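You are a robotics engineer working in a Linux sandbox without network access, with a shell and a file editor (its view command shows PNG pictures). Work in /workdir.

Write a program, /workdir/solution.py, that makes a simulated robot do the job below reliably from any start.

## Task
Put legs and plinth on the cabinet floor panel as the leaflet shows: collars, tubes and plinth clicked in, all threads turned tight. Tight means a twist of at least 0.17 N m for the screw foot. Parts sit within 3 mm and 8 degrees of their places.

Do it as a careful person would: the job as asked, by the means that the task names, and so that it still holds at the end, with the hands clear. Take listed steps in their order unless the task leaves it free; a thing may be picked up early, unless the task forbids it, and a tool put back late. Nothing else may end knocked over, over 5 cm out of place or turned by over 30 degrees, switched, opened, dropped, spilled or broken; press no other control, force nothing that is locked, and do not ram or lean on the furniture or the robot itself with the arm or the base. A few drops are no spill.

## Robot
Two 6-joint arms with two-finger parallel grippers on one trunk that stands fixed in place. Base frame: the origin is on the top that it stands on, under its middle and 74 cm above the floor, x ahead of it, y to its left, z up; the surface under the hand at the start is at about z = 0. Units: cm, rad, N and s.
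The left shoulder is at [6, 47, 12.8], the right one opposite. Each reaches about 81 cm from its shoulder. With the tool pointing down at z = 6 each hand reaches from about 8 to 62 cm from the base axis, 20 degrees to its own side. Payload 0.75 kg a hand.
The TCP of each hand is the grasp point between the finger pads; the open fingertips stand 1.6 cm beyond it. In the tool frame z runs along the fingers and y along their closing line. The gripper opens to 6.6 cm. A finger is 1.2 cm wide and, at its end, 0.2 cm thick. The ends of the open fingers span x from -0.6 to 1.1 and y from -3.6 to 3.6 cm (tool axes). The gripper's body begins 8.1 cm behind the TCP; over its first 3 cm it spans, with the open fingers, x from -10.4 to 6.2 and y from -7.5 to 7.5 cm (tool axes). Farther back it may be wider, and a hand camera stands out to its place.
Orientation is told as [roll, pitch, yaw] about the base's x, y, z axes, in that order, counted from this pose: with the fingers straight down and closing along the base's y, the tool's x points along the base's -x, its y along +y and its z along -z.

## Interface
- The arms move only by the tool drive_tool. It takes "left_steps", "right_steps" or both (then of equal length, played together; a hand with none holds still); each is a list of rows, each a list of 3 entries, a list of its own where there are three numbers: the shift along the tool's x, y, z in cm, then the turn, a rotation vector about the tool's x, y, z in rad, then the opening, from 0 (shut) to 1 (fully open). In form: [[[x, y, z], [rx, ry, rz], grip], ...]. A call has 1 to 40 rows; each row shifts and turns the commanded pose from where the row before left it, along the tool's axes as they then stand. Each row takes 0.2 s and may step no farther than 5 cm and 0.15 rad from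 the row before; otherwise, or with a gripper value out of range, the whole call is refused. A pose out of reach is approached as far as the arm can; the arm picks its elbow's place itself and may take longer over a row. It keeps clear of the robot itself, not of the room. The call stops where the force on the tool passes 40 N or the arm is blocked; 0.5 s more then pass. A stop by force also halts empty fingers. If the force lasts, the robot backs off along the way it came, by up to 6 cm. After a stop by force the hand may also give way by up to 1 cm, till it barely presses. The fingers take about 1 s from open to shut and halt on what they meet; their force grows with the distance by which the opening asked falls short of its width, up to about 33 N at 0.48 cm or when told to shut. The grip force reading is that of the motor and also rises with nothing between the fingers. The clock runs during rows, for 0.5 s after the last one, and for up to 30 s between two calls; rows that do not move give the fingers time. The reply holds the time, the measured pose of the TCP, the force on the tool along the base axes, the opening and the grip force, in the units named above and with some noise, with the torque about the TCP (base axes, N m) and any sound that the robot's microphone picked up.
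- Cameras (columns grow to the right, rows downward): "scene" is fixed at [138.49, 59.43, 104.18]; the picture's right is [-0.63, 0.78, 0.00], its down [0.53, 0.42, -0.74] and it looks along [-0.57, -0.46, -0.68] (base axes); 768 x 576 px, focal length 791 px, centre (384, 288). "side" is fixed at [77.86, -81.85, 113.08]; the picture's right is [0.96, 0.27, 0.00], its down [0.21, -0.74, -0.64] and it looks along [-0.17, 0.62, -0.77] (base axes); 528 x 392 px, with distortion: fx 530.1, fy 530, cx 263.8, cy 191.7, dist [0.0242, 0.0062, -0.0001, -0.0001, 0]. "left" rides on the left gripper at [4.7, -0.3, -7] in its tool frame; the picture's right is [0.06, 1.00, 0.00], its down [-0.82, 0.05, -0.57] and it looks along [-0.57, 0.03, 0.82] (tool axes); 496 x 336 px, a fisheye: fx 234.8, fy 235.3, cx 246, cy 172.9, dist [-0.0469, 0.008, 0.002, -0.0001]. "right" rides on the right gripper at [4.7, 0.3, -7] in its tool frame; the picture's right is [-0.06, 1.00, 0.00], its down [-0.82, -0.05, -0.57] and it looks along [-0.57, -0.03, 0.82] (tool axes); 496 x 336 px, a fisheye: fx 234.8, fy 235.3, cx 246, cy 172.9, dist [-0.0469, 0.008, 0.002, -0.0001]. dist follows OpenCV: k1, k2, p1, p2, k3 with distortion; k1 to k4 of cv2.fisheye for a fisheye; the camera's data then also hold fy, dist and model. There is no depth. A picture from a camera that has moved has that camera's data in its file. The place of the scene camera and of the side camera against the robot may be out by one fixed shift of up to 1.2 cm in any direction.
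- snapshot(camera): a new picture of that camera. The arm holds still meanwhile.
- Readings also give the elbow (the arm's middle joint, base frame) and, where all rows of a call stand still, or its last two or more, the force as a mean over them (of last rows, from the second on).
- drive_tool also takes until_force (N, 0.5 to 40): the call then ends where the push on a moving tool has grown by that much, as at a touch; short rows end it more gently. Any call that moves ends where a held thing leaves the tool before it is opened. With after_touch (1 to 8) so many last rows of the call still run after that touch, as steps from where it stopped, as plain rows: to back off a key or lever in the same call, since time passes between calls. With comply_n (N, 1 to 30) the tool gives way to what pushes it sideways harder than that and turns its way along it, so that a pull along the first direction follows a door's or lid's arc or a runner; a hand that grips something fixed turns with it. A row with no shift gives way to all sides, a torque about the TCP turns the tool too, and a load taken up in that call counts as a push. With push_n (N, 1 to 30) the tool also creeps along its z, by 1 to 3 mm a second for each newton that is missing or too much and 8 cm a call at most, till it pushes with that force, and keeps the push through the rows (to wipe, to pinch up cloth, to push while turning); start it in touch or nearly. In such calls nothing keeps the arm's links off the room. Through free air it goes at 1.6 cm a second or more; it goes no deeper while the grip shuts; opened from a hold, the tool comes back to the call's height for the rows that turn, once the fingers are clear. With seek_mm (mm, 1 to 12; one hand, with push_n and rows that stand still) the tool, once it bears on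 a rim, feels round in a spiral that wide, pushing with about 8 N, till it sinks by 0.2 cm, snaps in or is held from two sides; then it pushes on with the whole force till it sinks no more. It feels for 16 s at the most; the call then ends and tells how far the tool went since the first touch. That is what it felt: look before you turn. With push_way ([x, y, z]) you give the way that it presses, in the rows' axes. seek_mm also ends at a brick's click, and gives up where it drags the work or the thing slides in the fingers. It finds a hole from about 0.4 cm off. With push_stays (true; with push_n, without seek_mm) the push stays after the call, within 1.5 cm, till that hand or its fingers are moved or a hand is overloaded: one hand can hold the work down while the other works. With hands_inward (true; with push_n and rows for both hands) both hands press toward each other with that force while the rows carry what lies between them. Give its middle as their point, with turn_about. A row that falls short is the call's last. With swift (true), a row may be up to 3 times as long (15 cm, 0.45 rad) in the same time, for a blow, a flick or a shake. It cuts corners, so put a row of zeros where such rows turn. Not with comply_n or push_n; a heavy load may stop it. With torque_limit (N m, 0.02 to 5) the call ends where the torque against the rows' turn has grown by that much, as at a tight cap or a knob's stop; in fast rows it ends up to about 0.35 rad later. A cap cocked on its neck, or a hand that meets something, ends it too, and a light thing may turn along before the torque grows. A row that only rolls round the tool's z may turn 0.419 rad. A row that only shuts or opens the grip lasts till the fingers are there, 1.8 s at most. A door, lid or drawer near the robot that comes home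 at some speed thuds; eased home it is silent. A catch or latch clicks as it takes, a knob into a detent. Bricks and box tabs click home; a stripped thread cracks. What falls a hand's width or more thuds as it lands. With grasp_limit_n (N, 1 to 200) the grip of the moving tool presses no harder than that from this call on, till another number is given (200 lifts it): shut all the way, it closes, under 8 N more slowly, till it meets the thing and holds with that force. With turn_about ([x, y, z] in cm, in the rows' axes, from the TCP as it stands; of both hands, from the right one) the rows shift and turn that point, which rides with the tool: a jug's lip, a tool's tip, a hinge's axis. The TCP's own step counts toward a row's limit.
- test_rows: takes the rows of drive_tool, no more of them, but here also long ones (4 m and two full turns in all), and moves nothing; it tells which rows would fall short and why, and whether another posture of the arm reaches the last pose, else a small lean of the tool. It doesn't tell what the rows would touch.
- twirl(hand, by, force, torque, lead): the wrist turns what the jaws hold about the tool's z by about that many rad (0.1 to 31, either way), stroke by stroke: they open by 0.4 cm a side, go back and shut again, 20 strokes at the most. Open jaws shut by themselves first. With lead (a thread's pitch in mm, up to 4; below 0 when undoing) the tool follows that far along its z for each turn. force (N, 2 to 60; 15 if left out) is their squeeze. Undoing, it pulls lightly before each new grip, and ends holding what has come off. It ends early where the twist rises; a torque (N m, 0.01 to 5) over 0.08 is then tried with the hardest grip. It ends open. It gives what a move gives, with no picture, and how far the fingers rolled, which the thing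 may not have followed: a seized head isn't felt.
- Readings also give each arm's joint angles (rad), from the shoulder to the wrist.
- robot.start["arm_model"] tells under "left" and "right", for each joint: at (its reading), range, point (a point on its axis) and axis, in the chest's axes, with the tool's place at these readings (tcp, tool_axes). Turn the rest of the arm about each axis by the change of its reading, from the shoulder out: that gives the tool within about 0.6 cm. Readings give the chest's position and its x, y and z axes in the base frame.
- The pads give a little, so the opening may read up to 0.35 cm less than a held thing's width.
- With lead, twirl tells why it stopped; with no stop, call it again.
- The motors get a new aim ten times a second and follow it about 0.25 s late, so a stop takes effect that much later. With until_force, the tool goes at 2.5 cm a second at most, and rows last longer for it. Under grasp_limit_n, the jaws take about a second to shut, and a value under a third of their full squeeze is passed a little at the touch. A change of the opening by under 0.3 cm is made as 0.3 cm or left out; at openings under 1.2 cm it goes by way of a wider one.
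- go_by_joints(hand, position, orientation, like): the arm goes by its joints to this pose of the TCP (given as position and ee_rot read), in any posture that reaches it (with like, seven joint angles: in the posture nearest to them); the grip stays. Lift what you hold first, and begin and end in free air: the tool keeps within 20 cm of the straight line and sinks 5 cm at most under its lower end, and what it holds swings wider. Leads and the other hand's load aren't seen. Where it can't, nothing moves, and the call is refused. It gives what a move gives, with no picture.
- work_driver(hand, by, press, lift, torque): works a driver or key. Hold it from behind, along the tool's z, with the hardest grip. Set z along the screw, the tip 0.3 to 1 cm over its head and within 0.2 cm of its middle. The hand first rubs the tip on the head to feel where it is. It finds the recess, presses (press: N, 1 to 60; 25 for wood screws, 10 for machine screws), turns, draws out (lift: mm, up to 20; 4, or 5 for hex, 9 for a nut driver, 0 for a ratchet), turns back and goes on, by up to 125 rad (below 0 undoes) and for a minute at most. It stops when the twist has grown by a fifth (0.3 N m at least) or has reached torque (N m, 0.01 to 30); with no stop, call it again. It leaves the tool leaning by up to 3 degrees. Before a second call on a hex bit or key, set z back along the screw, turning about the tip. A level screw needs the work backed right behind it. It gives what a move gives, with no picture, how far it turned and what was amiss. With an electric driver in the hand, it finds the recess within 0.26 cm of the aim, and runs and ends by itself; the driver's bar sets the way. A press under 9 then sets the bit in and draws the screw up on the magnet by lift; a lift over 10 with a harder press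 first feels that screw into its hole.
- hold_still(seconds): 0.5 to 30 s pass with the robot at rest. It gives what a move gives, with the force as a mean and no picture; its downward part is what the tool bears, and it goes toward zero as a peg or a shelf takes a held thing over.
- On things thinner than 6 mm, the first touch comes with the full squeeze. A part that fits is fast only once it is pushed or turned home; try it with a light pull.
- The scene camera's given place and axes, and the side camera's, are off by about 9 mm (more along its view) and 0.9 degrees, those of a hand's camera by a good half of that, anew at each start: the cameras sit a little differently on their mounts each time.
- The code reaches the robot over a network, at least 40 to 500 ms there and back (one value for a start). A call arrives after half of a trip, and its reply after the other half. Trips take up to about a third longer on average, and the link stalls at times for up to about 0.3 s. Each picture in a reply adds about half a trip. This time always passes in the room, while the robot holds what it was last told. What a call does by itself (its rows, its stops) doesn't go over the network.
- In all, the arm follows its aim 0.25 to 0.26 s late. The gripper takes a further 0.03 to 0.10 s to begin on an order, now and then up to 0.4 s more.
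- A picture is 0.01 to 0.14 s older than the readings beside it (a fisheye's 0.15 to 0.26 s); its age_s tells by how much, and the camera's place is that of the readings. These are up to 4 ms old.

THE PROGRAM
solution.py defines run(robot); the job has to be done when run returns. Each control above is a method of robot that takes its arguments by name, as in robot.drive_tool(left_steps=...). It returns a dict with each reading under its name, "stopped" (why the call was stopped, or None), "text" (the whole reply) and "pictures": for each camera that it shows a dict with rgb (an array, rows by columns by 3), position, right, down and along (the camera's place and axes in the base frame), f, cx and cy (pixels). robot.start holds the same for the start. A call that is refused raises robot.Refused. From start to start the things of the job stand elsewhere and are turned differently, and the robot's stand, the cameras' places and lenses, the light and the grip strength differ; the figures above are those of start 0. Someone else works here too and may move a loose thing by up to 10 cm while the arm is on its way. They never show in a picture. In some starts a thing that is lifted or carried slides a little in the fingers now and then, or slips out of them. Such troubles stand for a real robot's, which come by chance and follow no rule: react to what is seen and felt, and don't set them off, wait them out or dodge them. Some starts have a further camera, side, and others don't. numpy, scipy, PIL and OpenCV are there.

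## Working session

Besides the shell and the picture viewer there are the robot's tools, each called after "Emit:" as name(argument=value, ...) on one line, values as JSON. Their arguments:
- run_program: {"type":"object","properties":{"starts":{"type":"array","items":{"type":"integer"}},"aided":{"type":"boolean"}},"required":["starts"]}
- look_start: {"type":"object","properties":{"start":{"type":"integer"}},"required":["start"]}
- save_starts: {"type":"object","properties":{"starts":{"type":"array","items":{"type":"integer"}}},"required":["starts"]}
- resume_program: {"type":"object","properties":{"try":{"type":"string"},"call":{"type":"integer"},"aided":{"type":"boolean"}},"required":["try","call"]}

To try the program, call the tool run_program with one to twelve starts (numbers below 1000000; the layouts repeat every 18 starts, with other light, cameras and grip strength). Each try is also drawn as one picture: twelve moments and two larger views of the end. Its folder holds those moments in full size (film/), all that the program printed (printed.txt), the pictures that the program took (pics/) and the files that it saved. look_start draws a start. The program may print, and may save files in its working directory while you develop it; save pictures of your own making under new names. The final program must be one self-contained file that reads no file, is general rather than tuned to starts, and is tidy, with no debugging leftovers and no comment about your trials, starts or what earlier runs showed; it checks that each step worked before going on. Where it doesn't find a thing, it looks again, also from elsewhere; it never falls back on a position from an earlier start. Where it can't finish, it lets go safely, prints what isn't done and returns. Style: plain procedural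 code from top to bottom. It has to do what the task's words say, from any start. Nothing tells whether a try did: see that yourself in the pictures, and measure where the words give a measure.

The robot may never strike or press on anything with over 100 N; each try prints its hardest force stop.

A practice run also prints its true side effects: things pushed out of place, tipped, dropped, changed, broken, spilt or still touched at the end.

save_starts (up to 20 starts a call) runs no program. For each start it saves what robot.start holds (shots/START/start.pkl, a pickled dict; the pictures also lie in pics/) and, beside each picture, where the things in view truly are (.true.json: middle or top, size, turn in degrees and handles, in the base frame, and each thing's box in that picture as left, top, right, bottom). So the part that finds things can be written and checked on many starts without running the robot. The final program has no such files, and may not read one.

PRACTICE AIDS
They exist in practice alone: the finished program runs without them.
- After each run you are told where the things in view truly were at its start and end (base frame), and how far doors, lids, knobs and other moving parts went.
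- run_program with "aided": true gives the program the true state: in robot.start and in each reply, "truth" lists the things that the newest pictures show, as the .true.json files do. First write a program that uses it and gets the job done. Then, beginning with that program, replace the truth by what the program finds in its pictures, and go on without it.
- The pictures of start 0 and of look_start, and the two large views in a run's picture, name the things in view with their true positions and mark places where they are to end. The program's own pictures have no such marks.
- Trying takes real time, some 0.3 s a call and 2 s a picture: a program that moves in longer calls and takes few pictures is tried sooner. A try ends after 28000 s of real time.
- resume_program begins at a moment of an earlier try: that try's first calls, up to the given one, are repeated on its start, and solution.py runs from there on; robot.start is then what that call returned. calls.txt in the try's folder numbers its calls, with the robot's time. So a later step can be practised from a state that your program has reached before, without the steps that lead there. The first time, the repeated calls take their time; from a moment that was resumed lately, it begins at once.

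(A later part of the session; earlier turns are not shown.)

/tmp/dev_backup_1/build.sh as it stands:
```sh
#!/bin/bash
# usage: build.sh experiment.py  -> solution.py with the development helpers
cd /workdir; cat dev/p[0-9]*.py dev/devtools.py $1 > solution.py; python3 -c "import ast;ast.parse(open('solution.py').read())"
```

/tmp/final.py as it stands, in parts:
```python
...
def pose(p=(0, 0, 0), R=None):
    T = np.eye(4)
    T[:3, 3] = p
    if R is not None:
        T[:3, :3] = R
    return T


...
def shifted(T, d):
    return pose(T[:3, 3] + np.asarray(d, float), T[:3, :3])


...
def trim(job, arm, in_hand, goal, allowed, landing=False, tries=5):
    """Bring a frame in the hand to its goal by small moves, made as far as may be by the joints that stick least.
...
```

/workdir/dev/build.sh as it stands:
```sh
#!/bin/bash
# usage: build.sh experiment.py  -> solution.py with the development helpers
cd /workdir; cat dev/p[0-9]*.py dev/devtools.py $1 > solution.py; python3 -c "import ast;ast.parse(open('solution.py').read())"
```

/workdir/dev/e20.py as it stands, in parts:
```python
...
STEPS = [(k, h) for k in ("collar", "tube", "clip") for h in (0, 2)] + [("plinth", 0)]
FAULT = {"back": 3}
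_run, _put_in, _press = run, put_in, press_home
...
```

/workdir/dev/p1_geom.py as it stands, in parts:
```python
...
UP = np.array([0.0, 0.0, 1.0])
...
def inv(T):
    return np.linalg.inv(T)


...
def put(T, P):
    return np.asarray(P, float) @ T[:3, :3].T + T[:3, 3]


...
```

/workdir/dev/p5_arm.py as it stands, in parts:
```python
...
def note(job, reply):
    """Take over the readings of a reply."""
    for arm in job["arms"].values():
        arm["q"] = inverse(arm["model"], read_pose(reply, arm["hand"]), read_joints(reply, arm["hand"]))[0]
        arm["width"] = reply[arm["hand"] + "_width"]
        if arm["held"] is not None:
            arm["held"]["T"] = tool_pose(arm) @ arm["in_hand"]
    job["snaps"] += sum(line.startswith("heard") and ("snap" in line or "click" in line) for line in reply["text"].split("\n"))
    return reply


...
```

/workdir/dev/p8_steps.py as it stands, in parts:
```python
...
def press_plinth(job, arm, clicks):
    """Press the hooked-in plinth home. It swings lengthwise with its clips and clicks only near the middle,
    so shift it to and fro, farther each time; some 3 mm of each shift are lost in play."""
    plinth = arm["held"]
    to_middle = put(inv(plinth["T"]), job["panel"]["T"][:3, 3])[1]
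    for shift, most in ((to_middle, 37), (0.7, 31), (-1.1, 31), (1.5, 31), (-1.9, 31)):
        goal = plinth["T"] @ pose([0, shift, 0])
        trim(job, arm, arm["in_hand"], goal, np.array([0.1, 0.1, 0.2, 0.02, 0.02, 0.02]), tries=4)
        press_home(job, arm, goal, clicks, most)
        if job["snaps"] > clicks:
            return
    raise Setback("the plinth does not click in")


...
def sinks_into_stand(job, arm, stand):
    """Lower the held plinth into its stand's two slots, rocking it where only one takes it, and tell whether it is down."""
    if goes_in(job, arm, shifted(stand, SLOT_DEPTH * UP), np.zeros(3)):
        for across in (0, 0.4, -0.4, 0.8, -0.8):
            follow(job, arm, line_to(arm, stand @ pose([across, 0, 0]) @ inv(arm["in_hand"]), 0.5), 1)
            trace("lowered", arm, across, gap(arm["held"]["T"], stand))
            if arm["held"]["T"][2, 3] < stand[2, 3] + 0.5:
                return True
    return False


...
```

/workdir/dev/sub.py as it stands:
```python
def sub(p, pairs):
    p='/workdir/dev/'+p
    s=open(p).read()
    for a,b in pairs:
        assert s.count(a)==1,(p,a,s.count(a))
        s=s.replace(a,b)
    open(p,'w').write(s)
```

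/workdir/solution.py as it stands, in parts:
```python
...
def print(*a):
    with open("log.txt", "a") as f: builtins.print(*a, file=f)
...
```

```bash
cd /workdir; grep -l "heard: pop" runs/*/log.txt; for f in $(grep -l "heard: pop" runs/*/log.txt | grep -v 040_start3605); do echo "== $f"; grep -B7 -A9 "heard: pop" $f | sed -e 's/foot [^;]*; //g' | cut -c1-420; done
```

```text
runs/039_start1/log.txt
runs/039_start3605/log.txt
runs/040_start10/log.txt
runs/040_start14/log.txt
runs/040_start3605/log.txt
== runs/039_start1/log.txt
  press [-0.05  0.09 -0.03] [-6.96  3.97 26.97]
  drive t 849.2 [50.02  5.09 11.62] F [-10.4, 7.5, -5.0] w 1.15 stopped in row 2 (left hand): the force on the tool passed its limit at 40 N (the readings []
  pressed 0 [-0.05  0.09 -0.04] None
    trim [-0.    0.18  0.  ] [0. 0. 0.]
    trim [-0.01  0.16 -0.01] [-0.1  0.2  0.1]
    trim [ 0.02  0.15 -0.02] [-0.3  0.4  0.3]
    trim [ 0.14 -0.03 -0.01] [-0.7  0.2  0.2]
  drive t 854.9 [50.15  5.26 11.85] F [-3.9, 1.0, -8.4] w 1.15  ['heard: pop']
    trim [-0.12 -0.11 -0.24] [-0.7  0.4 -0.6]
   TRUTH clip [54.7, -8.0, 5.9] y92; clip [54.5, 19.0, 5.9] y92; collar [55.6, 19.0, 3.4] y154; tube [55.6, -8.0, 7.2] y115; collar [58.9, -29.5, 2.6] y90; tube [55.6, 19.0, 7.2] y178; collar [51.1, -20.5, 2.6] y90; tube [51.1, -29.5, 5.0] y90; collar [55.6, -8.0, 3.4] y105; tube [43.3, -20.5, 5.0] y90; plinth [51.0, 5.5, 7.6] y91; board [55.0, 5.5, 1.6] y90
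  press [0.1  0.13 0.22] [-1.07  0.92 -0.68]
  press [0.08 0.19 0.13] [-12.41   8.33   0.34]
  press [0.07 0.2  0.1 ] [ 8.22 -5.31 16.3 ]
  press [0.08 0.21 0.12] [-7.69  5.82 11.97]
  drive t 862.6 [50.17  5.34 11.62] F [-11.8, 6.5, -5.6] w 1.15 stopped in row 4 (left hand): the force on the tool passed its limit at 40 N (the readings ['heard: snap']
  pressed 1 [ 0.09  0.17 -0.01] [17.41, -12.7, 27.23]
  look #148 t=867.9 seen [626. 538.] change [ 0.86  0.24 -0.52] [-0.   0.5  0.1] gain 1.41
== runs/039_start3605/log.txt
  pressed 0 [-0.03  0.5  -0.33] [-3.81, 2.87, 21.73]
    trim [-0.03  0.63  0.03] [0. 0. 0.]
    trim [ 0.02  0.43 -0.  ] [-0.5 -0.   0.1]
    trim [ 0.03  0.24 -0.05] [-0.8 -0.2  0.1]
    trim [ 0.13  0.07 -0.15] [-1.2 -0.3  0.2]
    trim [0.08 0.06 0.  ] [-1.2  0.1  0.3]
   TRUTH clip [54.6, -8.0, 5.9] y95; clip [54.5, 18.9, 5.9] y94 TILT 2; collar [55.5, 19.0, 3.4] y172; tube [55.5, -8.0, 7.2] y114; collar [58.9, -29.5, 2.6] y90; tube [55.5, 19.0, 7.2] y165; collar [51.1, -20.5, 2.6] y90; tube [51.1, -29.5, 5.0] y90; collar [55.5, -8.0, 3.4] y97; tube [43.3, -20.5, 5.0] y90; plinth [50.9, 5.3, 7.7] y91 TILT 1; board [55.0, 5.5, 1.6] y90
  drive t 1087.3 [50.27  5.   11.84] F [16.9, -14.0, 6.9] w 1.15  ['heard: pop']
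  press [ 0.    0.07 -0.34] [ 16.73 -13.52   7.19]
  drive t 1088.8 [50.28  5.03 11.99] F [-18.1, 13.5, -7.8] w 1.15  ['heard: snap']
  pressed 1 [ 0.01  0.1  -0.19] [-16.28, 12.64, -8.64]
  look #195 t=1094.0 seen [961. 670.] change [ 0.43 -0.21 -0.45] [0.5 0.2 0. ] gain 1.31
  look #196 t=1105.2 seen [546. 371.] change [ 0.01 -0.    0.01] [-0.  0.  0.] gain 1.43
  look #197 t=1114.6 seen [659. 413.] change [ 0.   -0.01 -0.  ] [ 0. -0.  0.] gain 1.44
  lug 0 255 0.24 0.21
  refit #198 t=1114.6 seen [101.  51.] change [-0.02  0.   -0.05] [ 0.  -0.  -1.6] gain 1.43
  lug 2 355 0.28 0.07
== runs/040_start10/log.txt
  press [ 0.36  0.33 -0.04] [-4.19  3.25  5.93]
  press [ 0.35  0.34 -0.05] [ 8.38 -5.64 18.12]
  press [ 0.35  0.36 -0.06] [ 0.64 -2.34 18.59]
  drive t 1004.7 [50.05  5.9  11.39] F [-5.1, 2.8, -1.9] w 1.16 stopped in row 3 (left hand): the force on the tool passed its limit at 40 N (the readings []
  pressed 0 [ 0.31  0.35 -0.04] [22.39, -16.87, 30.3]
    trim [ 0.05 -1.1  -0.04] [0. 0. 0.]
    trim [ 0.07 -0.38 -0.1 ] [1.  0.5 0.3]
  drive t 1008.4 [49.87  4.58 11.38] F [20.9, -14.5, 0.4] w 1.16  ['heard: pop']
    trim [ 0.11  0.39 -0.01] [1.8 1.3 0.2]
  drive t 1009.5 [49.82  4.59 11.44] F [-5.5, 2.5, -12.4] w 1.16  ['heard: snap, snap']
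    trim [ 0.17  0.33 -0.06] [ 1.5  1.2 -0.1]
    trim [ 0.16  0.26 -0.07] [ 1.1  1.4 -0.3]
   TRUTH clip [54.7, -7.9, 5.9] y86; clip [54.6, 19.1, 5.9] y85; collar [55.6, 18.9, 3.4] y172; tube [55.6, -8.0, 7.2] y114; collar [58.9, -29.6, 2.6] y90; tube [55.6, 19.0, 7.2] y163; collar [51.1, -20.6, 2.6] y90; tube [51.1, -29.6, 5.0] y90; collar [55.7, -8.0, 3.4] y93; tube [43.3, -20.6, 5.0] y90; plinth [51.1, 5.7, 7.4] y91; board [55.0, 5.4, 1.6] y90
  pressed 1 [-0.48 -0.07 -0.04] [-26.75, 18.06, -8.26]
  look #167 t=1018.2 seen [925. 789.] change [-0.19  0.04  0.09] [ 0.1 -0.8  0.2] gain 1.28
  look #168 t=1029.6 seen [629. 437.] change [ 0.02 -0.02 -0.02] [0. 0. 0.] gain 1.24
  look #169 t=1039.5 seen [670. 449.] change [-0.01 -0.02  0.02] [ 0.1 -0.   0.1] gain 1.36
== runs/040_start14/log.txt
  press [-0.04  0.2  -0.06] [-7.34  6.42  7.86]
  press [-0.01  0.2  -0.07] [-9.62  7.58 13.6 ]
  press [-0.05  0.22 -0.08] [ 15.12 -11.14  29.06]
  press [-0.04  0.22 -0.07] [-13.78  11.01  12.38]
  drive t 1140.1 [49.09  4.42 11.46] F [7.7, -5.6, 2.0] w 1.15 stopped in row 3 (left hand): the force on the tool passed its limit at 40 N (the readings []
  pressed 0 [-0.03  0.22 -0.09] [18.94, -13.71, 32.7]
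    trim [-0.    0.7   0.01] [0. 0. 0.]
  drive t 1142.7 [49.22  4.8  11.71] F [2.4, -4.1, -8.3] w 1.15  ['heard: pop']
    trim [-0.15  0.25 -0.24] [-0.7  0.2  0.1]
  drive t 1143.9 [49.1   4.83 11.67] F [26.7, -21.9, -0.2] w 1.15  ['heard: snap']
    trim [-0.03  0.18 -0.2 ] [-1.1  0.1  0.1]
    trim [-0.    0.13 -0.26] [-0.9 -0.   0.2]
    trim [-0.01  0.1  -0.28] [-0.9 -0.   0.2]
   TRUTH clip [54.7, -8.1, 5.9] y90; clip [54.7, 18.9, 5.9] y91; collar [55.8, 18.9, 3.4] y150; tube [55.6, -8.1, 7.2] y112; collar [58.9, -29.5, 2.6] y90; tube [55.7, 18.9, 7.2] y172; collar [51.1, -20.5, 2.6] y90; tube [51.1, -29.5, 5.0] y90; collar [55.6, -8.1, 3.4] y88; tube [43.3, -20.5, 5.0] y90; plinth [51.0, 5.5, 7.6] y90 TILT 1; board [55.0, 5.5, 1.6] y90
  pressed 1 [ 0.1  -0.23  0.14] [13.16, -11.33, 4.4]
  look #197 t=1153.9 seen [992. 759.] change [-0.4   0.31 -0.14] [-0.4 -0.7  0. ] gain 1.26
  look #198 t=1165.7 seen [624. 433.] change [-0.    0.   -0.03] [ 0.   0.1 -0. ] gain 0.96
```

```bash
cd /workdir/dev; python3 - <<'E'
from sub import sub
sub('p5_arm.py',[
('''    job["snaps"] += sum(line.startswith("heard") and ("snap" in line or "click" in line) for line in reply["text"].split("\\n"))
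''','''    heard = " ".join(line for line in reply["text"].split("\\n") if line.startswith("heard"))
    # A part that pops out of its catch has to snap in again before another click counts.
    job["snaps"] += heard.count("snap") + heard.count("click") - heard.count("pop")
'''),])
sub('p8_steps.py',[
('(0, 0.4, -0.4, 0.8, -0.8):','(0, 0.6, -0.6, 1, -1, 0):'),
('''        trim(job, arm, arm["in_hand"], goal, np.array([0.1, 0.1, 0.2, 0.02, 0.02, 0.02]), tries=4)
''','''        trim(job, arm, arm["in_hand"], shifted(goal, -0.1 * UP), np.array([0.1, 0.1, 0.2, 0.02, 0.02, 0.02]), tries=3)
'''),
('''        goal = plinth["T"] @ pose([0, shift, 0])
''','''        goal = pose(np.r_[put(plinth["T"], [0, shift, 0])[:2], hooked_at], plinth["T"][:3, :3])
'''),
('''    to_middle = put(inv(plinth["T"]), job["panel"]["T"][:3, 3])[1]
''','''    to_middle, hooked_at = put(inv(plinth["T"]), job["panel"]["T"][:3, 3])[1], plinth["T"][2, 3]
'''),
])
E
sed -i 's/FAULT = {"back": 3}/FAULT = {"back": 0}/' e20.py; grep -n "def press_plinth" -A16 p8_steps.py; cd ..; for r in runs/031_start202[1-9]; do grep -c "heard: snap" $r/log.txt; done | tr '\n' ' '; dev/build.sh dev/e20.py
```

```text
179:def press_plinth(job, arm, clicks):
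180-    """Press the hooked-in plinth home. It swings lengthwise with its clips and clicks only near the middle,
181-    so shift it to and fro, farther each time; some 3 mm of each shift are lost in play."""
182-    plinth = arm["held"]
183-    to_middle, hooked_at = put(inv(plinth["T"]), job["panel"]["T"][:3, 3])[1], plinth["T"][2, 3]
184-    for shift, most in ((to_middle, 37), (0.7, 31), (-1.1, 31), (1.5, 31), (-1.9, 31)):
185-        goal = pose(np.r_[put(plinth["T"], [0, shift, 0])[:2], hooked_at], plinth["T"][:3, :3])
186-        trim(job, arm, arm["in_hand"], shifted(goal, -0.1 * UP), np.array([0.1, 0.1, 0.2, 0.02, 0.02, 0.02]), tries=3)
187-        press_home(job, arm, goal, clicks, most)
188-        if job["snaps"] > clicks:
189-            return
190-    raise Setback("the plinth does not click in")
191-
192-
193-def goes_in(job, arm, entry, peck):
194-    """Lower the held part on the mouth of a seat, a peck aside, and tell whether it has gone in."""
195-    part = arm["held"]
9 9 8 9 9 9 9 9 
```

Emit:
run_program(starts=[3615,3600,3605,14,3606,10,1,7], aided=true)

```text
start 3615: the program ran to its end; ended at 622 s after 346 calls; force stops 2, the hardest at 40 N; side effects: none; picture: runs/041_start3615/film.png
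truly, at the start (base frame, cm): plinth clip middle [63.5, 31.7, 1.7], turned 90.0 degrees; plinth clip middle [63.5, 40.7, 1.7], turned 90.0 degrees; leg collar middle [66.7, -20.5, 2.6], turned 90.0 degrees; leg tube middle [66.7, -29.5, 5.0], turned 90.0 degrees; screw foot middle [52.5, 31.7, 3.0], turned 90.0 degrees; leg collar middle [58.9, -29.5, 2.6], turned 90.0 degrees; leg tube middle [58.9, -20.5, 5.0], turned 90.0 degrees; screw foot middle [43.8, 31.7, 3.0], turned 90.0 degrees; leg collar middle [51.1, -20.5, 2.6], turned 90.0 degrees; leg tube middle [51.1, -29.5, 5.0], turned 90.0 degrees; screw foot middle [52.5, 40.7, 3.0], turned 90.0 degrees; leg collar middle [43.3, -29.5, 2.6], turned 90.0 degrees; leg tube middle [43.3, -20.5, 5.0], turned 90.0 degrees; screw foot middle [43.8, 40.7, 3.0], turned 90.0 degrees; plinth middle [42.9, 5.5, 5.5], turned 90.0 degrees; leg leaflet middle [20.5, 8.5, 13.3], turned 82.0 degrees
truly, at the end (base frame, cm): plinth clip middle [54.6, 19.0, 5.9], turned 89.0 degrees; plinth clip middle [54.7, -7.9, 5.9], turned 89.0 degrees; leg collar middle [55.7, 19.0, 3.4], turned 150.0 degrees; leg tube middle [55.6, -8.0, 7.2], turned 112.0 degrees; screw foot middle [52.5, 31.7, 3.0], turned 90.0 degrees; leg collar middle [58.9, -29.5, 2.6], turned 90.0 degrees; leg tube middle [55.7, 19.0, 7.2], turned 133.0 degrees; screw foot middle [43.8, 31.7, 3.0], turned 90.0 degrees; leg collar middle [51.1, -20.5, 2.6], turned 90.0 degrees; leg tube middle [51.1, -29.5, 5.0], turned 90.0 degrees; screw foot middle [52.5, 40.7, 3.0], turned 90.0 degrees; leg collar middle [55.6, -8.0, 3.4], turned 88.0 degrees; leg tube middle [43.3, -20.5, 5.0], turned 90.0 degrees; screw foot middle [43.8, 40.7, 3.0], turned 90.0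 degrees; plinth middle [51.0, 5.6, 7.3], turned 91.0 degrees; leg leaflet middle [20.5, 8.5, 13.3], turned 82.0 degrees

start 3600: the program ran to its end; ended at 904 s after 505 calls; force stops 1, the hardest at 40 N; side effects: none; picture: runs/041_start3600/film.png
truly, at the start (base frame, cm): plinth clip middle [63.5, 31.7, 1.7], turned 90.0 degrees; plinth clip middle [63.5, 40.7, 1.7], turned 90.0 degrees; leg collar middle [66.7, -20.5, 2.6], turned 90.0 degrees; leg tube middle [66.7, -29.5, 5.0], turned 90.0 degrees; screw foot middle [52.5, 31.7, 3.0], turned 90.0 degrees; leg collar middle [58.9, -29.5, 2.6], turned 90.0 degrees; leg tube middle [58.9, -20.5, 5.0], turned 90.0 degrees; screw foot middle [43.8, 31.7, 3.0], turned 90.0 degrees; leg collar middle [51.1, -20.5, 2.6], turned 90.0 degrees; leg tube middle [51.1, -29.5, 5.0], turned 90.0 degrees; screw foot middle [52.5, 40.7, 3.0], turned 90.0 degrees; leg collar middle [43.3, -29.5, 2.6], turned 90.0 degrees; leg tube middle [43.3, -20.5, 5.0], turned 90.0 degrees; screw foot middle [43.8, 40.7, 3.0], turned 90.0 degrees; plinth middle [42.9, 5.5, 5.5], turned 90.0 degrees; leg leaflet middle [20.3, 3.0, 13.3], turned 78.0 degrees
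truly, at the end (base frame, cm): plinth clip middle [54.5, -7.9, 5.9], turned 88.0 degrees; plinth clip middle [54.6, 19.1, 5.9], turned 87.0 degrees; leg collar middle [55.6, 19.1, 3.4], turned 141.0 degrees; leg tube middle [55.4, -7.9, 7.2], turned 112.0 degrees; screw foot middle [52.5, 31.7, 3.0], turned 90.0 degrees; leg collar middle [58.9, -29.5, 2.6], turned 90.0 degrees; leg tube middle [55.6, 19.1, 7.2], turned 141.0 degrees; screw foot middle [43.8, 31.7, 3.0], turned 90.0 degrees; leg collar middle [51.1, -20.5, 2.6], turned 90.0 degrees; leg tube middle [51.1, -29.5, 5.0], turned 90.0 degrees; screw foot middle [52.5, 40.7, 3.0], turned 90.0 degrees; leg collar middle [55.4, -7.9, 3.4], turned 104.0 degrees; leg tube middle [43.3, -20.5, 5.0], turned 90.0 degrees; screw foot middle [43.8, 40.7, 3.0], turned 90.0 degrees; plinth middle [50.9, 5.6, 7.3], turned 90.0 degrees; grey kit board middle [55.0, 5.5, 1.6], turned 90.0 degrees

start 3605: the program ran to its end; ended at 545 s after 319 calls; force stops 1, the hardest at 40 N; side effects: none; picture: runs/041_start3605/film.png
truly, at the start (base frame, cm): plinth clip middle [63.5, 31.7, 1.7], turned 90.0 degrees; plinth clip middle [63.5, 40.7, 1.7], turned 90.0 degrees; leg collar middle [66.7, -20.5, 2.6], turned 90.0 degrees; leg tube middle [66.7, -29.5, 5.0], turned 90.0 degrees; screw foot middle [52.5, 31.7, 3.0], turned 90.0 degrees; leg collar middle [58.9, -29.5, 2.6], turned 90.0 degrees; leg tube middle [58.9, -20.5, 5.0], turned 90.0 degrees; screw foot middle [43.8, 31.7, 3.0], turned 90.0 degrees; leg collar middle [51.1, -20.5, 2.6], turned 90.0 degrees; leg tube middle [51.1, -29.5, 5.0], turned 90.0 degrees; screw foot middle [52.5, 40.7, 3.0], turned 90.0 degrees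; leg collar middle [43.3, -29.5, 2.6], turned 90.0 degrees; leg tube middle [43.3, -20.5, 5.0], turned 90.0 degrees; screw foot middle [43.8, 40.7, 3.0], turned 90.0 degrees; plinth middle [42.9, 5.5, 5.5], turned 90.0 degrees; leg leaflet middle [17.6, 2.4, 13.3], turned 88.0 degrees
truly, at the end (base frame, cm): plinth clip middle [54.4, -7.7, 5.9], turned 88.0 degrees; plinth clip middle [54.2, 19.3, 5.9], turned 90.0 degrees; leg collar middle [55.3, 19.2, 3.4], turned 173.0 degrees; leg tube middle [55.3, -7.8, 7.2], turned 113.0 degrees; screw foot middle [52.5, 31.7, 3.0], turned 90.0 degrees; leg collar middle [58.9, -29.5, 2.6], turned 90.0 degrees; leg tube middle [55.3, 19.3, 7.2], turned 158.0 degrees; screw foot middle [43.8, 31.7, 3.0], turned 90.0 degrees; leg collar middle [51.1, -20.5, 2.6], turned 90.0 degrees; leg tube middle [51.1, -29.5, 5.0], turned 90.0 degrees; screw foot middle [52.5, 40.7, 3.0], turned 90.0 degrees; leg collar middle [55.3, -7.8, 3.4], turned 98.0 degrees; leg tube middle [43.3, -20.5, 5.0], turned 90.0 degrees; screw foot middle [43.8, 40.7, 3.0], turned 90.0 degrees; plinth middle [50.7, 5.8, 7.3], turned 91.0 degrees; grey kit board middle [55.0, 5.5, 1.6], turned 90.0 degrees

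start 14: the program ran to its end; ended at 609 s after 330 calls; force stops 2, the hardest at 40 N; side effects: none; picture: runs/041_start14/film.png
truly, at the start (base frame, cm): plinth clip middle [63.5, 31.7, 1.7], turned 90.0 degrees; plinth clip middle [63.5, 40.7, 1.7], turned 90.0 degrees; leg collar middle [66.7, -20.5, 2.6], turned 90.0 degrees; leg tube middle [66.7, -29.5, 5.0], turned 90.0 degrees; screw foot middle [52.5, 31.7, 3.0], turned 90.0 degrees; leg collar middle [58.9, -29.5, 2.6], turned 90.0 degrees; leg tube middle [58.9, -20.5, 5.0], turned 90.0 degrees; screw foot middle [43.8, 31.7, 3.0], turned 90.0 degrees; leg collar middle [51.1, -20.5, 2.6], turned 90.0 degrees; leg tube middle [51.1, -29.5, 5.0], turned 90.0 degrees; screw foot middle [52.5, 40.7, 3.0], turned 90.0 degrees; leg collar middle [43.3, -29.5, 2.6], turned 90.0 degrees; leg tube middle [43.3, -20.5, 5.0], turned 90.0 degrees; screw foot middle [43.8, 40.7, 3.0], turned 90.0 degrees; plinth middle [42.9, 5.5, 5.5], turned 90.0 degrees; leg leaflet middle [20.9, 8.6, 13.3], turned 88.0 degrees
truly, at the end (base frame, cm): plinth clip middle [54.8, -8.3, 5.9], turned 91.0 degrees; plinth clip middle [54.5, 18.8, 5.9], turned 90.0 degrees; leg collar middle [55.5, 18.7, 3.4], turned 144.0 degrees; leg tube middle [55.7, -8.3, 7.2], turned 113.0 degrees; screw foot middle [52.5, 31.7, 3.0], turned 90.0 degrees; leg collar middle [58.9, -29.5, 2.6], turned 90.0 degrees; leg tube middle [55.5, 18.7, 7.2], turned 173.0 degrees; screw foot middle [43.8, 31.7, 3.0], turned 90.0 degrees; leg collar middle [51.1, -20.5, 2.6], turned 90.0 degrees; leg tube middle [51.1, -29.5, 5.0], turned 90.0 degrees; screw foot middle [52.5, 40.7, 3.0], turned 90.0 degrees; leg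 collar middle [55.7, -8.3, 3.4], turned 106.0 degrees; leg tube middle [43.3, -20.5, 5.0], turned 90.0 degrees; screw foot middle [43.8, 40.7, 3.0], turned 90.0 degrees; plinth middle [51.0, 5.2, 7.3], turned 91.0 degrees; leg leaflet middle [20.9, 8.6, 13.3], turned 88.0 degrees

start 3606: the program ran to its end; ended at 570 s after 307 calls; force stops 2, the hardest at 40 N; side effects: none; picture: runs/041_start3606/film.png
truly, at the start (base frame, cm): plinth clip middle [63.5, 31.7, 1.7], turned 90.0 degrees; plinth clip middle [63.5, 40.7, 1.7], turned 90.0 degrees; leg collar middle [66.7, -20.5, 2.6], turned 90.0 degrees; leg tube middle [66.7, -29.5, 5.0], turned 90.0 degrees; screw foot middle [52.5, 31.7, 3.0], turned 90.0 degrees; leg collar middle [58.9, -29.5, 2.6], turned 90.0 degrees; leg tube middle [58.9, -20.5, 5.0], turned 90.0 degrees; screw foot middle [43.8, 31.7, 3.0], turned 90.0 degrees; leg collar middle [51.1, -20.5, 2.6], turned 90.0 degrees; leg tube middle [51.1, -29.5, 5.0], turned 90.0 degrees; screw foot middle [52.5, 40.7, 3.0], turned 90.0 degrees; leg collar middle [43.3, -29.5, 2.6], turned 90.0 degrees; leg tube middle [43.3, -20.5, 5.0], turned 90.0 degrees; screw foot middle [43.8, 40.7, 3.0], turned 90.0 degrees; plinth middle [42.9, 5.5, 5.5], turned 90.0 degrees; leg leaflet middle [17.9, 5.1, 13.3], turned 88.0 degrees
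truly, at the end (base frame, cm): plinth clip middle [54.6, -8.1, 5.9], turned 89.0 degrees; plinth clip middle [54.5, 18.9, 5.9], turned 87.0 degrees; leg collar middle [55.5, 18.9, 3.4], turned 146.0 degrees; leg tube middle [55.5, -8.1, 7.2], turned 112.0 degrees; screw foot middle [52.5, 31.7, 3.0], turned 90.0 degrees; leg collar middle [58.9, -29.5, 2.6], turned 90.0 degrees; leg tube middle [55.6, 18.9, 7.2], turned 117.0 degrees; screw foot middle [43.8, 31.7, 3.0], turned 90.0 degrees; leg collar middle [51.1, -20.5, 2.6], turned 90.0 degrees; leg tube middle [51.1, -29.5, 5.0], turned 90.0 degrees; screw foot middle [52.5, 40.7, 3.0], turned 90.0 degrees; leg collar middle [55.5, -8.1, 3.4], turned 104.0 degrees; leg tube middle [43.3, -20.5, 5.0], turned 90.0 degrees; screw foot middle [43.8, 40.7, 3.0], turned 90.0 degrees; plinth middle [50.9, 5.4, 7.3], turned 91.0 degrees; grey kit board middle [55.0, 5.5, 1.6], turned 90.0 degrees

start 10: the program ran to its end; ended at 938 s after 535 calls; force stops 4, the hardest at 40 N; side effects: none; picture: runs/041_start10/film.png
truly, at the start (base frame, cm): plinth clip middle [63.5, 31.7, 1.7], turned 90.0 degrees; plinth clip middle [63.5, 40.7, 1.7], turned 90.0 degrees; leg collar middle [66.7, -20.5, 2.6], turned 90.0 degrees; leg tube middle [66.7, -29.5, 5.0], turned 90.0 degrees; screw foot middle [52.5, 31.7, 3.0], turned 90.0 degrees; leg collar middle [58.9, -29.5, 2.6], turned 90.0 degrees; leg tube middle [58.9, -20.5, 5.0], turned 90.0 degrees; screw foot middle [43.8, 31.7, 3.0], turned 90.0 degrees; leg collar middle [51.1, -20.5, 2.6], turned 90.0 degrees; leg tube middle [51.1, -29.5, 5.0], turned 90.0 degrees; screw foot middle [52.5, 40.7, 3.0], turned 90.0 degrees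; leg collar middle [43.3, -29.5, 2.6], turned 90.0 degrees; leg tube middle [43.3, -20.5, 5.0], turned 90.0 degrees; screw foot middle [43.8, 40.7, 3.0], turned 90.0 degrees; plinth middle [42.9, 5.5, 5.5], turned 90.0 degrees
truly, at the end (base frame, cm): plinth clip middle [54.6, -7.9, 5.9], turned 91.0 degrees; plinth clip middle [54.6, 19.1, 5.9], turned 91.0 degrees; leg collar middle [55.6, 19.1, 3.4], turned 173.0 degrees; leg tube middle [55.5, -7.9, 7.2], turned 113.0 degrees; screw foot middle [52.5, 31.7, 3.0], turned 90.0 degrees; leg collar middle [58.9, -29.5, 2.6], turned 90.0 degrees; leg tube middle [55.6, 19.1, 7.2], turned 162.0 degrees; screw foot middle [43.8, 31.7, 3.0], turned 90.0 degrees; leg collar middle [51.1, -20.5, 2.6], turned 90.0 degrees; leg tube middle [51.1, -29.5, 5.0], turned 90.0 degrees; screw foot middle [52.5, 40.7, 3.0], turned 90.0 degrees; leg collar middle [55.5, -7.9, 3.4], turned 95.0 degrees; leg tube middle [43.3, -20.5, 5.0], turned 90.0 degrees; screw foot middle [43.8, 40.7, 3.0], turned 90.0 degrees; plinth middle [51.0, 5.6, 7.3], turned 90.0 degrees; leg leaflet middle [22.3, 6.9, 13.3], turned 86.0 degrees

start 1: the program ran to its end; ended at 551 s after 311 calls; force stops 1, the hardest at 40 N; side effects: none; picture: runs/041_start1/film.png
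truly, at the start (base frame, cm): plinth clip middle [63.5, 31.7, 1.7], turned 90.0 degrees; plinth clip middle [63.5, 40.7, 1.7], turned 90.0 degrees; leg collar middle [66.7, -20.5, 2.6], turned 90.0 degrees; leg tube middle [66.7, -29.5, 5.0], turned 90.0 degrees; screw foot middle [52.5, 31.7, 3.0], turned 90.0 degrees; leg collar middle [58.9, -29.5, 2.6], turned 90.0 degrees; leg tube middle [58.9, -20.5, 5.0], turned 90.0 degrees; screw foot middle [43.8, 31.7, 3.0], turned 90.0 degrees; leg collar middle [51.1, -20.5, 2.6], turned 90.0 degrees; leg tube middle [51.1, -29.5, 5.0], turned 90.0 degrees; screw foot middle [52.5, 40.7, 3.0], turned 90.0 degrees; leg collar middle [43.3, -29.5, 2.6], turned 90.0 degrees; leg tube middle [43.3, -20.5, 5.0], turned 90.0 degrees; screw foot middle [43.8, 40.7, 3.0], turned 90.0 degrees; plinth middle [42.9, 5.5, 5.5], turned 90.0 degrees; leg leaflet middle [22.1, 3.2, 13.3], turned 86.0 degrees
truly, at the end (base frame, cm): plinth clip middle [54.5, -7.9, 5.9], turned 89.0 degrees; plinth clip middle [54.5, 19.0, 5.9], turned 90.0 degrees; leg collar middle [55.5, 19.1, 3.4], turned 150.0 degrees; leg tube middle [55.4, -7.9, 7.2], turned 112.0 degrees; screw foot middle [52.5, 31.7, 3.0], turned 90.0 degrees; leg collar middle [58.9, -29.5, 2.6], turned 90.0 degrees; leg tube middle [55.5, 19.1, 7.2], turned 172.0 degrees; screw foot middle [43.8, 31.7, 3.0], turned 90.0 degrees; leg collar middle [51.1, -20.5, 2.6], turned 90.0 degrees; leg tube middle [51.1, -29.5, 5.0], turned 90.0 degrees; screw foot middle [52.5, 40.7, 3.0], turned 90.0 degrees; leg collar middle [55.4, -7.9, 3.4], turned 104.0 degrees; leg tube middle [43.3, -20.5, 5.0], turned 90.0 degrees; screw foot middle [43.8, 40.7, 3.0], turned 90.0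 degrees; plinth middle [50.9, 5.6, 7.3], turned 90.0 degrees; grey kit board middle [55.0, 5.5, 1.6], turned 90.0 degrees

start 7: the program ran to its end; ended at 527 s after 297 calls; force stops 0; side effects: none; picture: runs/041_start7/film.png
truly, at the start (base frame, cm): plinth clip middle [63.5, 31.7, 1.7], turned 90.0 degrees; plinth clip middle [63.5, 40.7, 1.7], turned 90.0 degrees; leg collar middle [66.7, -20.5, 2.6], turned 90.0 degrees; leg tube middle [66.7, -29.5, 5.0], turned 90.0 degrees; screw foot middle [52.5, 31.7, 3.0], turned 90.0 degrees; leg collar middle [58.9, -29.5, 2.6], turned 90.0 degrees; leg tube middle [58.9, -20.5, 5.0], turned 90.0 degrees; screw foot middle [43.8, 31.7, 3.0], turned 90.0 degrees; leg collar middle [51.1, -20.5, 2.6], turned 90.0 degrees; leg tube middle [51.1, -29.5, 5.0], turned 90.0 degrees; screw foot middle [52.5, 40.7, 3.0], turned 90.0 degrees; leg collar middle [43.3, -29.5, 2.6], turned 90.0 degrees; leg tube middle [43.3, -20.5, 5.0], turned 90.0 degrees; screw foot middle [43.8, 40.7, 3.0], turned 90.0 degrees; plinth middle [42.9, 5.5, 5.5], turned 90.0 degrees; leg leaflet middle [20.1, 9.1, 13.3], turned 94.0 degrees
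truly, at the end (base frame, cm): plinth clip middle [54.6, -8.1, 5.9], turned 92.0 degrees; plinth clip middle [54.6, 18.9, 5.9], turned 91.0 degrees; leg collar middle [55.6, 18.9, 3.4], turned -179.0 degrees; leg tube middle [55.6, -8.1, 7.2], turned 113.0 degrees; screw foot middle [52.5, 31.7, 3.0], turned 90.0 degrees; leg collar middle [58.9, -29.5, 2.6], turned 90.0 degrees; leg tube middle [55.6, 18.9, 7.2], turned 164.0 degrees; screw foot middle [43.8, 31.7, 3.0], turned 90.0 degrees; leg collar middle [51.1, -20.5, 2.6], turned 90.0 degrees; leg tube middle [51.1, -29.5, 5.0], turned 90.0 degrees; screw foot middle [52.5, 40.7, 3.0], turned 90.0 degrees; leg collar middle [55.6, -8.1, 3.4], turned 98.0 degrees; leg tube middle [43.3, -20.5, 5.0], turned 90.0 degrees; screw foot middle [43.8, 40.7, 3.0], turned 90.0 degrees; plinth middle [51.0, 5.5, 7.3], turned 90.0 degrees; leg leaflet middle [20.1, 9.1, 13.3], turned 94.0 degrees
```

```bash
cd /workdir; for r in 3615 3600 3605 14 3606 10 1 7; do echo "=== $r $(grep MODE runs/041_start$r/log.txt)"; grep "Setback" runs/041_start$r/log.txt | tr '\n' ' '; echo; awk '/CHECKPOINT plinth0_0/{c++} c>=1' runs/041_start$r/log.txt | grep "Setback\|heard\|pressed\|TRUTH.*board\|TRUTH.*leaflet\|Not done\|fitted" | sed -e 's/collar [^;]*; //g; s/tube [^;]*; //g; s/foot [^;]*; //g; s/board.*//; s/leaflet.*//; s/np.float64//g; s/stopped in row.*readings/STOP/' | cut -c1-150 | head -30; done
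```

```text
=== 3615 MODE {'back': 0, 'dy': -0.45}

   TRUTH clip [54.8, 19.0, 5.9] y84; clip [54.7, -7.9, 5.9] y85; plinth [51.2, 5.9, 7.3] y90; 
  pressed 0 [-0.2   0.28 -0.06] [10.41, -8.41, 39.92]
   TRUTH clip [54.7, 19.3, 5.9] y72; clip [54.7, -7.7, 5.9] y70; plinth [51.2, 6.5, 7.3] y91; 
  pressed 0 [ 0.05  0.13 -0.07] [-2.02, -1.3, 27.87]
   TRUTH clip [54.7, 19.0, 5.9] y90; clip [54.7, -8.0, 5.9] y89; plinth [51.1, 5.6, 7.5] y90; 
  drive t 591.9 [49.44  5.78 11.65] F [-20.0, 13.1, -8.5] w 1.16 STOP ['heard: snap']
  pressed 1 [-0.25  0.02 -0.02] [14.52, -11.02, 29.32]
Legs and plinth are fitted.
=== 3600 MODE {'back': 0, 'dy': 0.65}
Setback: a foot is not where it was seen. Setback: a foot is not where it was seen. Setback: a foot is not where it was seen. 
   TRUTH clip [54.5, -8.1, 5.9] y99; clip [54.7, 18.8, 5.9] y99; plinth [50.9, 4.9, 7.3] y90; 
  pressed 0 [-0.04  0.13 -0.02] None
   TRUTH clip [54.6, -8.0, 5.9] y86; clip [54.7, 19.0, 5.9] y86; plinth [51.0, 5.5, 7.5] y90; 
  drive t 870.3 [51.46  7.22 11.61] F [17.1, -14.9, 27.8] w 1.15  ['heard: snap']
  pressed 1 [ 0.05 -0.06 -0.  ] [15.61, -14.13, 26.58]
Legs and plinth are fitted.
=== 3605 MODE {'back': 0, 'dy': 0.45}

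   TRUTH clip [54.4, -8.0, 5.9] y94; clip [54.4, 19.0, 5.9] y95; plinth [50.8, 5.2, 7.3] y90 TILT 1; 
  pressed 0 [-0.    0.18 -0.03] [6.66, -5.27, 33.06]
   TRUTH clip [54.6, -7.9, 5.9] y88; clip [54.3, 19.0, 5.9] y90; plinth [50.8, 5.6, 7.5] y91; 
  drive t 509.0 [50.17  5.15 11.45] F [10.5, -12.4, 26.2] w 1.15  ['heard: snap']
  pressed 1 [ 0.   -0.18 -0.08] [11.62, -12.44, 25.73]
Legs and plinth are fitted.
=== 14 MODE {'back': 0, 'dy': 0.65}

   TRUTH clip [54.5, -8.2, 5.9] y100; clip [54.6, 18.8, 5.9] y98 TILT 2; plinth [50.8, 4.8, 7.7] y90 TILT 2; 
  pressed 0 [ 0.01  0.17 -0.44] [-3.02, 1.11, 30.36]
   TRUTH clip [54.6, -8.1, 5.9] y87; clip [54.6, 19.0, 5.9] y84; plinth [51.0, 5.6, 7.6] y90 TILT 1; 
  pressed 0 [-0.1   0.48 -0.42] [0.26, -2.02, 29.54]
   TRUTH clip [54.8, -8.3, 5.9] y92; clip [54.5, 18.7, 5.9] y90; plinth [51.1, 5.1, 7.5] y91 TILT 1; 
  drive t 571.3 [49.12  4.67 11.56] F [-9.5, 7.3, 10.3] w 1.18  ['heard: snap']
  pressed 1 [ 0.02  0.56 -0.46] [-4.69, 4.48, 12.1]
Legs and plinth are fitted.
=== 3606 MODE {'back': 0, 'dy': 0.65}

   TRUTH clip [54.5, -8.2, 5.9] y99; clip [54.6, 18.8, 5.9] y99; plinth [50.9, 4.9, 7.3] y90; 
  pressed 0 [-0.01  0.03 -0.01] [10.82, -7.72, 28.15]
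   TRUTH clip [54.5, -8.2, 5.9] y89; clip [54.6, 18.8, 5.9] y87; plinth [50.9, 5.4, 7.5] y90; 
  drive t 533.4 [50.18  7.03 11.34] F [-11.9, 9.2, -5.8] w 1.16 STOP ['heard: snap, pop']
  pressed 0 [ 0.03 -0.11 -0.02] [13.58, -11.52, 30.12]
  drive t 534.8 [50.14  7.07 11.35] F [-1.4, 0.2, -11.8] w 1.16  ['heard: snap']
Legs and plinth are fitted.
=== 10 MODE {'back': 0, 'dy': -0.65}
Setback: the plinth does not click in. 
   TRUTH clip [54.7, -8.2, 5.9] y98; clip [54.7, 18.8, 5.9] y98; plinth [50.9, 6.2, 7.3] y90 TILT 1; 
  pressed 0 [-0.16  0.21 -0.01] None
   TRUTH clip [54.6, -8.2, 5.9] y98; clip [54.7, 18.8, 5.9] y98; plinth [50.8, 6.7, 7.3] y91 TILT 1; 
  pressed 0 [-0.04  0.17 -0.07] [12.66, -11.05, 35.86]
   TRUTH clip [54.7, -7.9, 5.9] y89; clip [54.7, 18.7, 5.9] y106; plinth [50.9, 5.6, 7.5] y91; 
  pressed 0 [-0.15  0.33 -0.13] [-0.42, -1.11, 27.66]
   TRUTH clip [54.6, -7.4, 5.9] y63 TILT 1; clip [54.7, 18.8, 5.9] y106; plinth [50.5, 7.2, 7.3] y93; 
  pressed 0 [-0.12 -0.11 -0.15] None
   TRUTH clip [54.6, -7.9, 6.0] y92 TILT 6; clip [54.7, 18.7, 5.9] y110; plinth [50.8, 5.4, 8.0] y93 TILT 3; 
  pressed 0 [-0.44  0.29  0.37] [-1.03, -0.64, 33.76]
Setback: the plinth does not click in.
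   TRUTH clip [54.6, -7.9, 5.9] y91; clip [54.7, 19.1, 5.9] y91; plinth [51.0, 5.6, 7.5] y90; 
  drive t 901.6 [49.79  4.73 11.44] F [20.8, -17.4, 25.9] w 1.16  ['heard: snap']
  pressed 1 [-0.03  0.06 -0.2 ] [21.41, -18.29, 24.95]
Legs and plinth are fitted.
=== 1 MODE {'back': 0, 'dy': 0.45}

   TRUTH clip [54.5, -8.1, 5.9] y93; clip [54.5, 18.9, 5.9] y94; plinth [50.8, 5.2, 7.3] y90 TILT 1; 
  pressed 0 [-0.03  0.1  -0.01] [1.7, -0.94, 29.72]
   TRUTH clip [54.5, -7.9, 5.9] y89; clip [54.5, 19.0, 5.9] y89 TILT 1; plinth [50.8, 5.6, 7.6] y90 TILT 1; 
  drive t 514.8 [50.05  5.41 11.84] F [-9.2, 2.8, 10.9] w 1.15  ['heard: snap']
  pressed 1 [ 0.01 -0.31  0.  ] [-5.86, 0.52, 12.4]
Legs and plinth are fitted.
=== 7 MODE {'back': 0, 'dy': 0.45}

   TRUTH clip [54.6, -8.1, 5.9] y92; clip [54.6, 18.9, 5.9] y91; plinth [51.0, 5.4, 7.4] y90; 
  drive t 491.3 [49.27  4.63 11.25] F [9.3, -5.9, 29.3] w 1.15  ['heard: snap, pop']
  drive t 492.8 [49.27  4.63 11.24] F [7.1, -5.3, 29.4] w 1.15  ['heard: snap']
  pressed 1 [-0.02  0.23 -0.21] [6.71, -4.95, 29.25]
Legs and plinth are fitted.
```

```bash
cd /workdir; cat dev/final.py; cat dev/head.txt; python3 dev/final.py; wc -l solution.py; grep -n "trace\|pickle\|truth\|# dev\|open(" solution.py; python3 -c "
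import ast,builtins,sys
src=open('/workdir/solution.py').read(); t=ast.parse(src)
defs=[n.name for n in t.body if isinstance(n,(ast.FunctionDef,ast.ClassDef))]
names=[n.id for n in ast.walk(t) if isinstance(n,ast.Name)]
print('unused',[d for d in defs if d not in names])
print('long',[i for i,l in enumerate(src.split('\n')) if len(l)>150])
"; cp solution.py dev/solution_042.py
```

```text
# builds the tidy program: final.py [out]
import glob,sys,re,ast
src=''.join(open(f).read() for f in sorted(glob.glob('/workdir/dev/p[0-9]*.py')))
lines=[l for l in src.split('\n') if not l.strip().startswith('trace(') and not l.endswith('# dev')]
src='\n'.join(lines)
src=re.sub(r'\n*(# -{20,} [^\n]*)\n+',r'\n\n\n\1\n\n',src)
src=re.sub(r'(# -{20,} [^\n]*)\n\n(def |class )',r'\1\n\n\2',src)
src=open('/workdir/dev/head.txt').read()+src.lstrip('\n').rstrip('\n')+'\n'
ast.parse(src); assert not re.search(r'(?<!np\.)trace\(',src)
open(sys.argv[1] if len(sys.argv)>1 else '/workdir/solution.py','w').write(src)
print(len(src.split('\n')),'lines')
"""Fit four legs and the plinth to the cabinet floor panel.

The kit's parts are modelled as simple solids and fitted to the edges in the cameras' pictures. Each picture from a hand
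also corrects the model of that arm, whose joints are soft. Collars, tubes and the plinth are pressed till they click,
clips are slid over their tubes, and feet are turned down till they bear the twist that is asked for.
"""
1985 lines
1984 solution.py
192:def hull(points, colour, traced=True):
197:    return {"planes": np.unique(h.equations.round(5), axis=0), "edges": edges if traced else [], "colour": colour,
201:def box(x, y, z, colour, traced=True):
202:    return hull([(a, b, c) for a in x for b in y for c in z], colour, traced)
833:    if np.trace(spread[3:, 3:]) > 0.015 ** 2:
867:def traced_share(pic, C, things, part):
890:            or traced_share(*view, part) > (0.4 if part["kind"] == "plinth" else 0.6))
unused ['lean_of', 'run']
long [1345]
```

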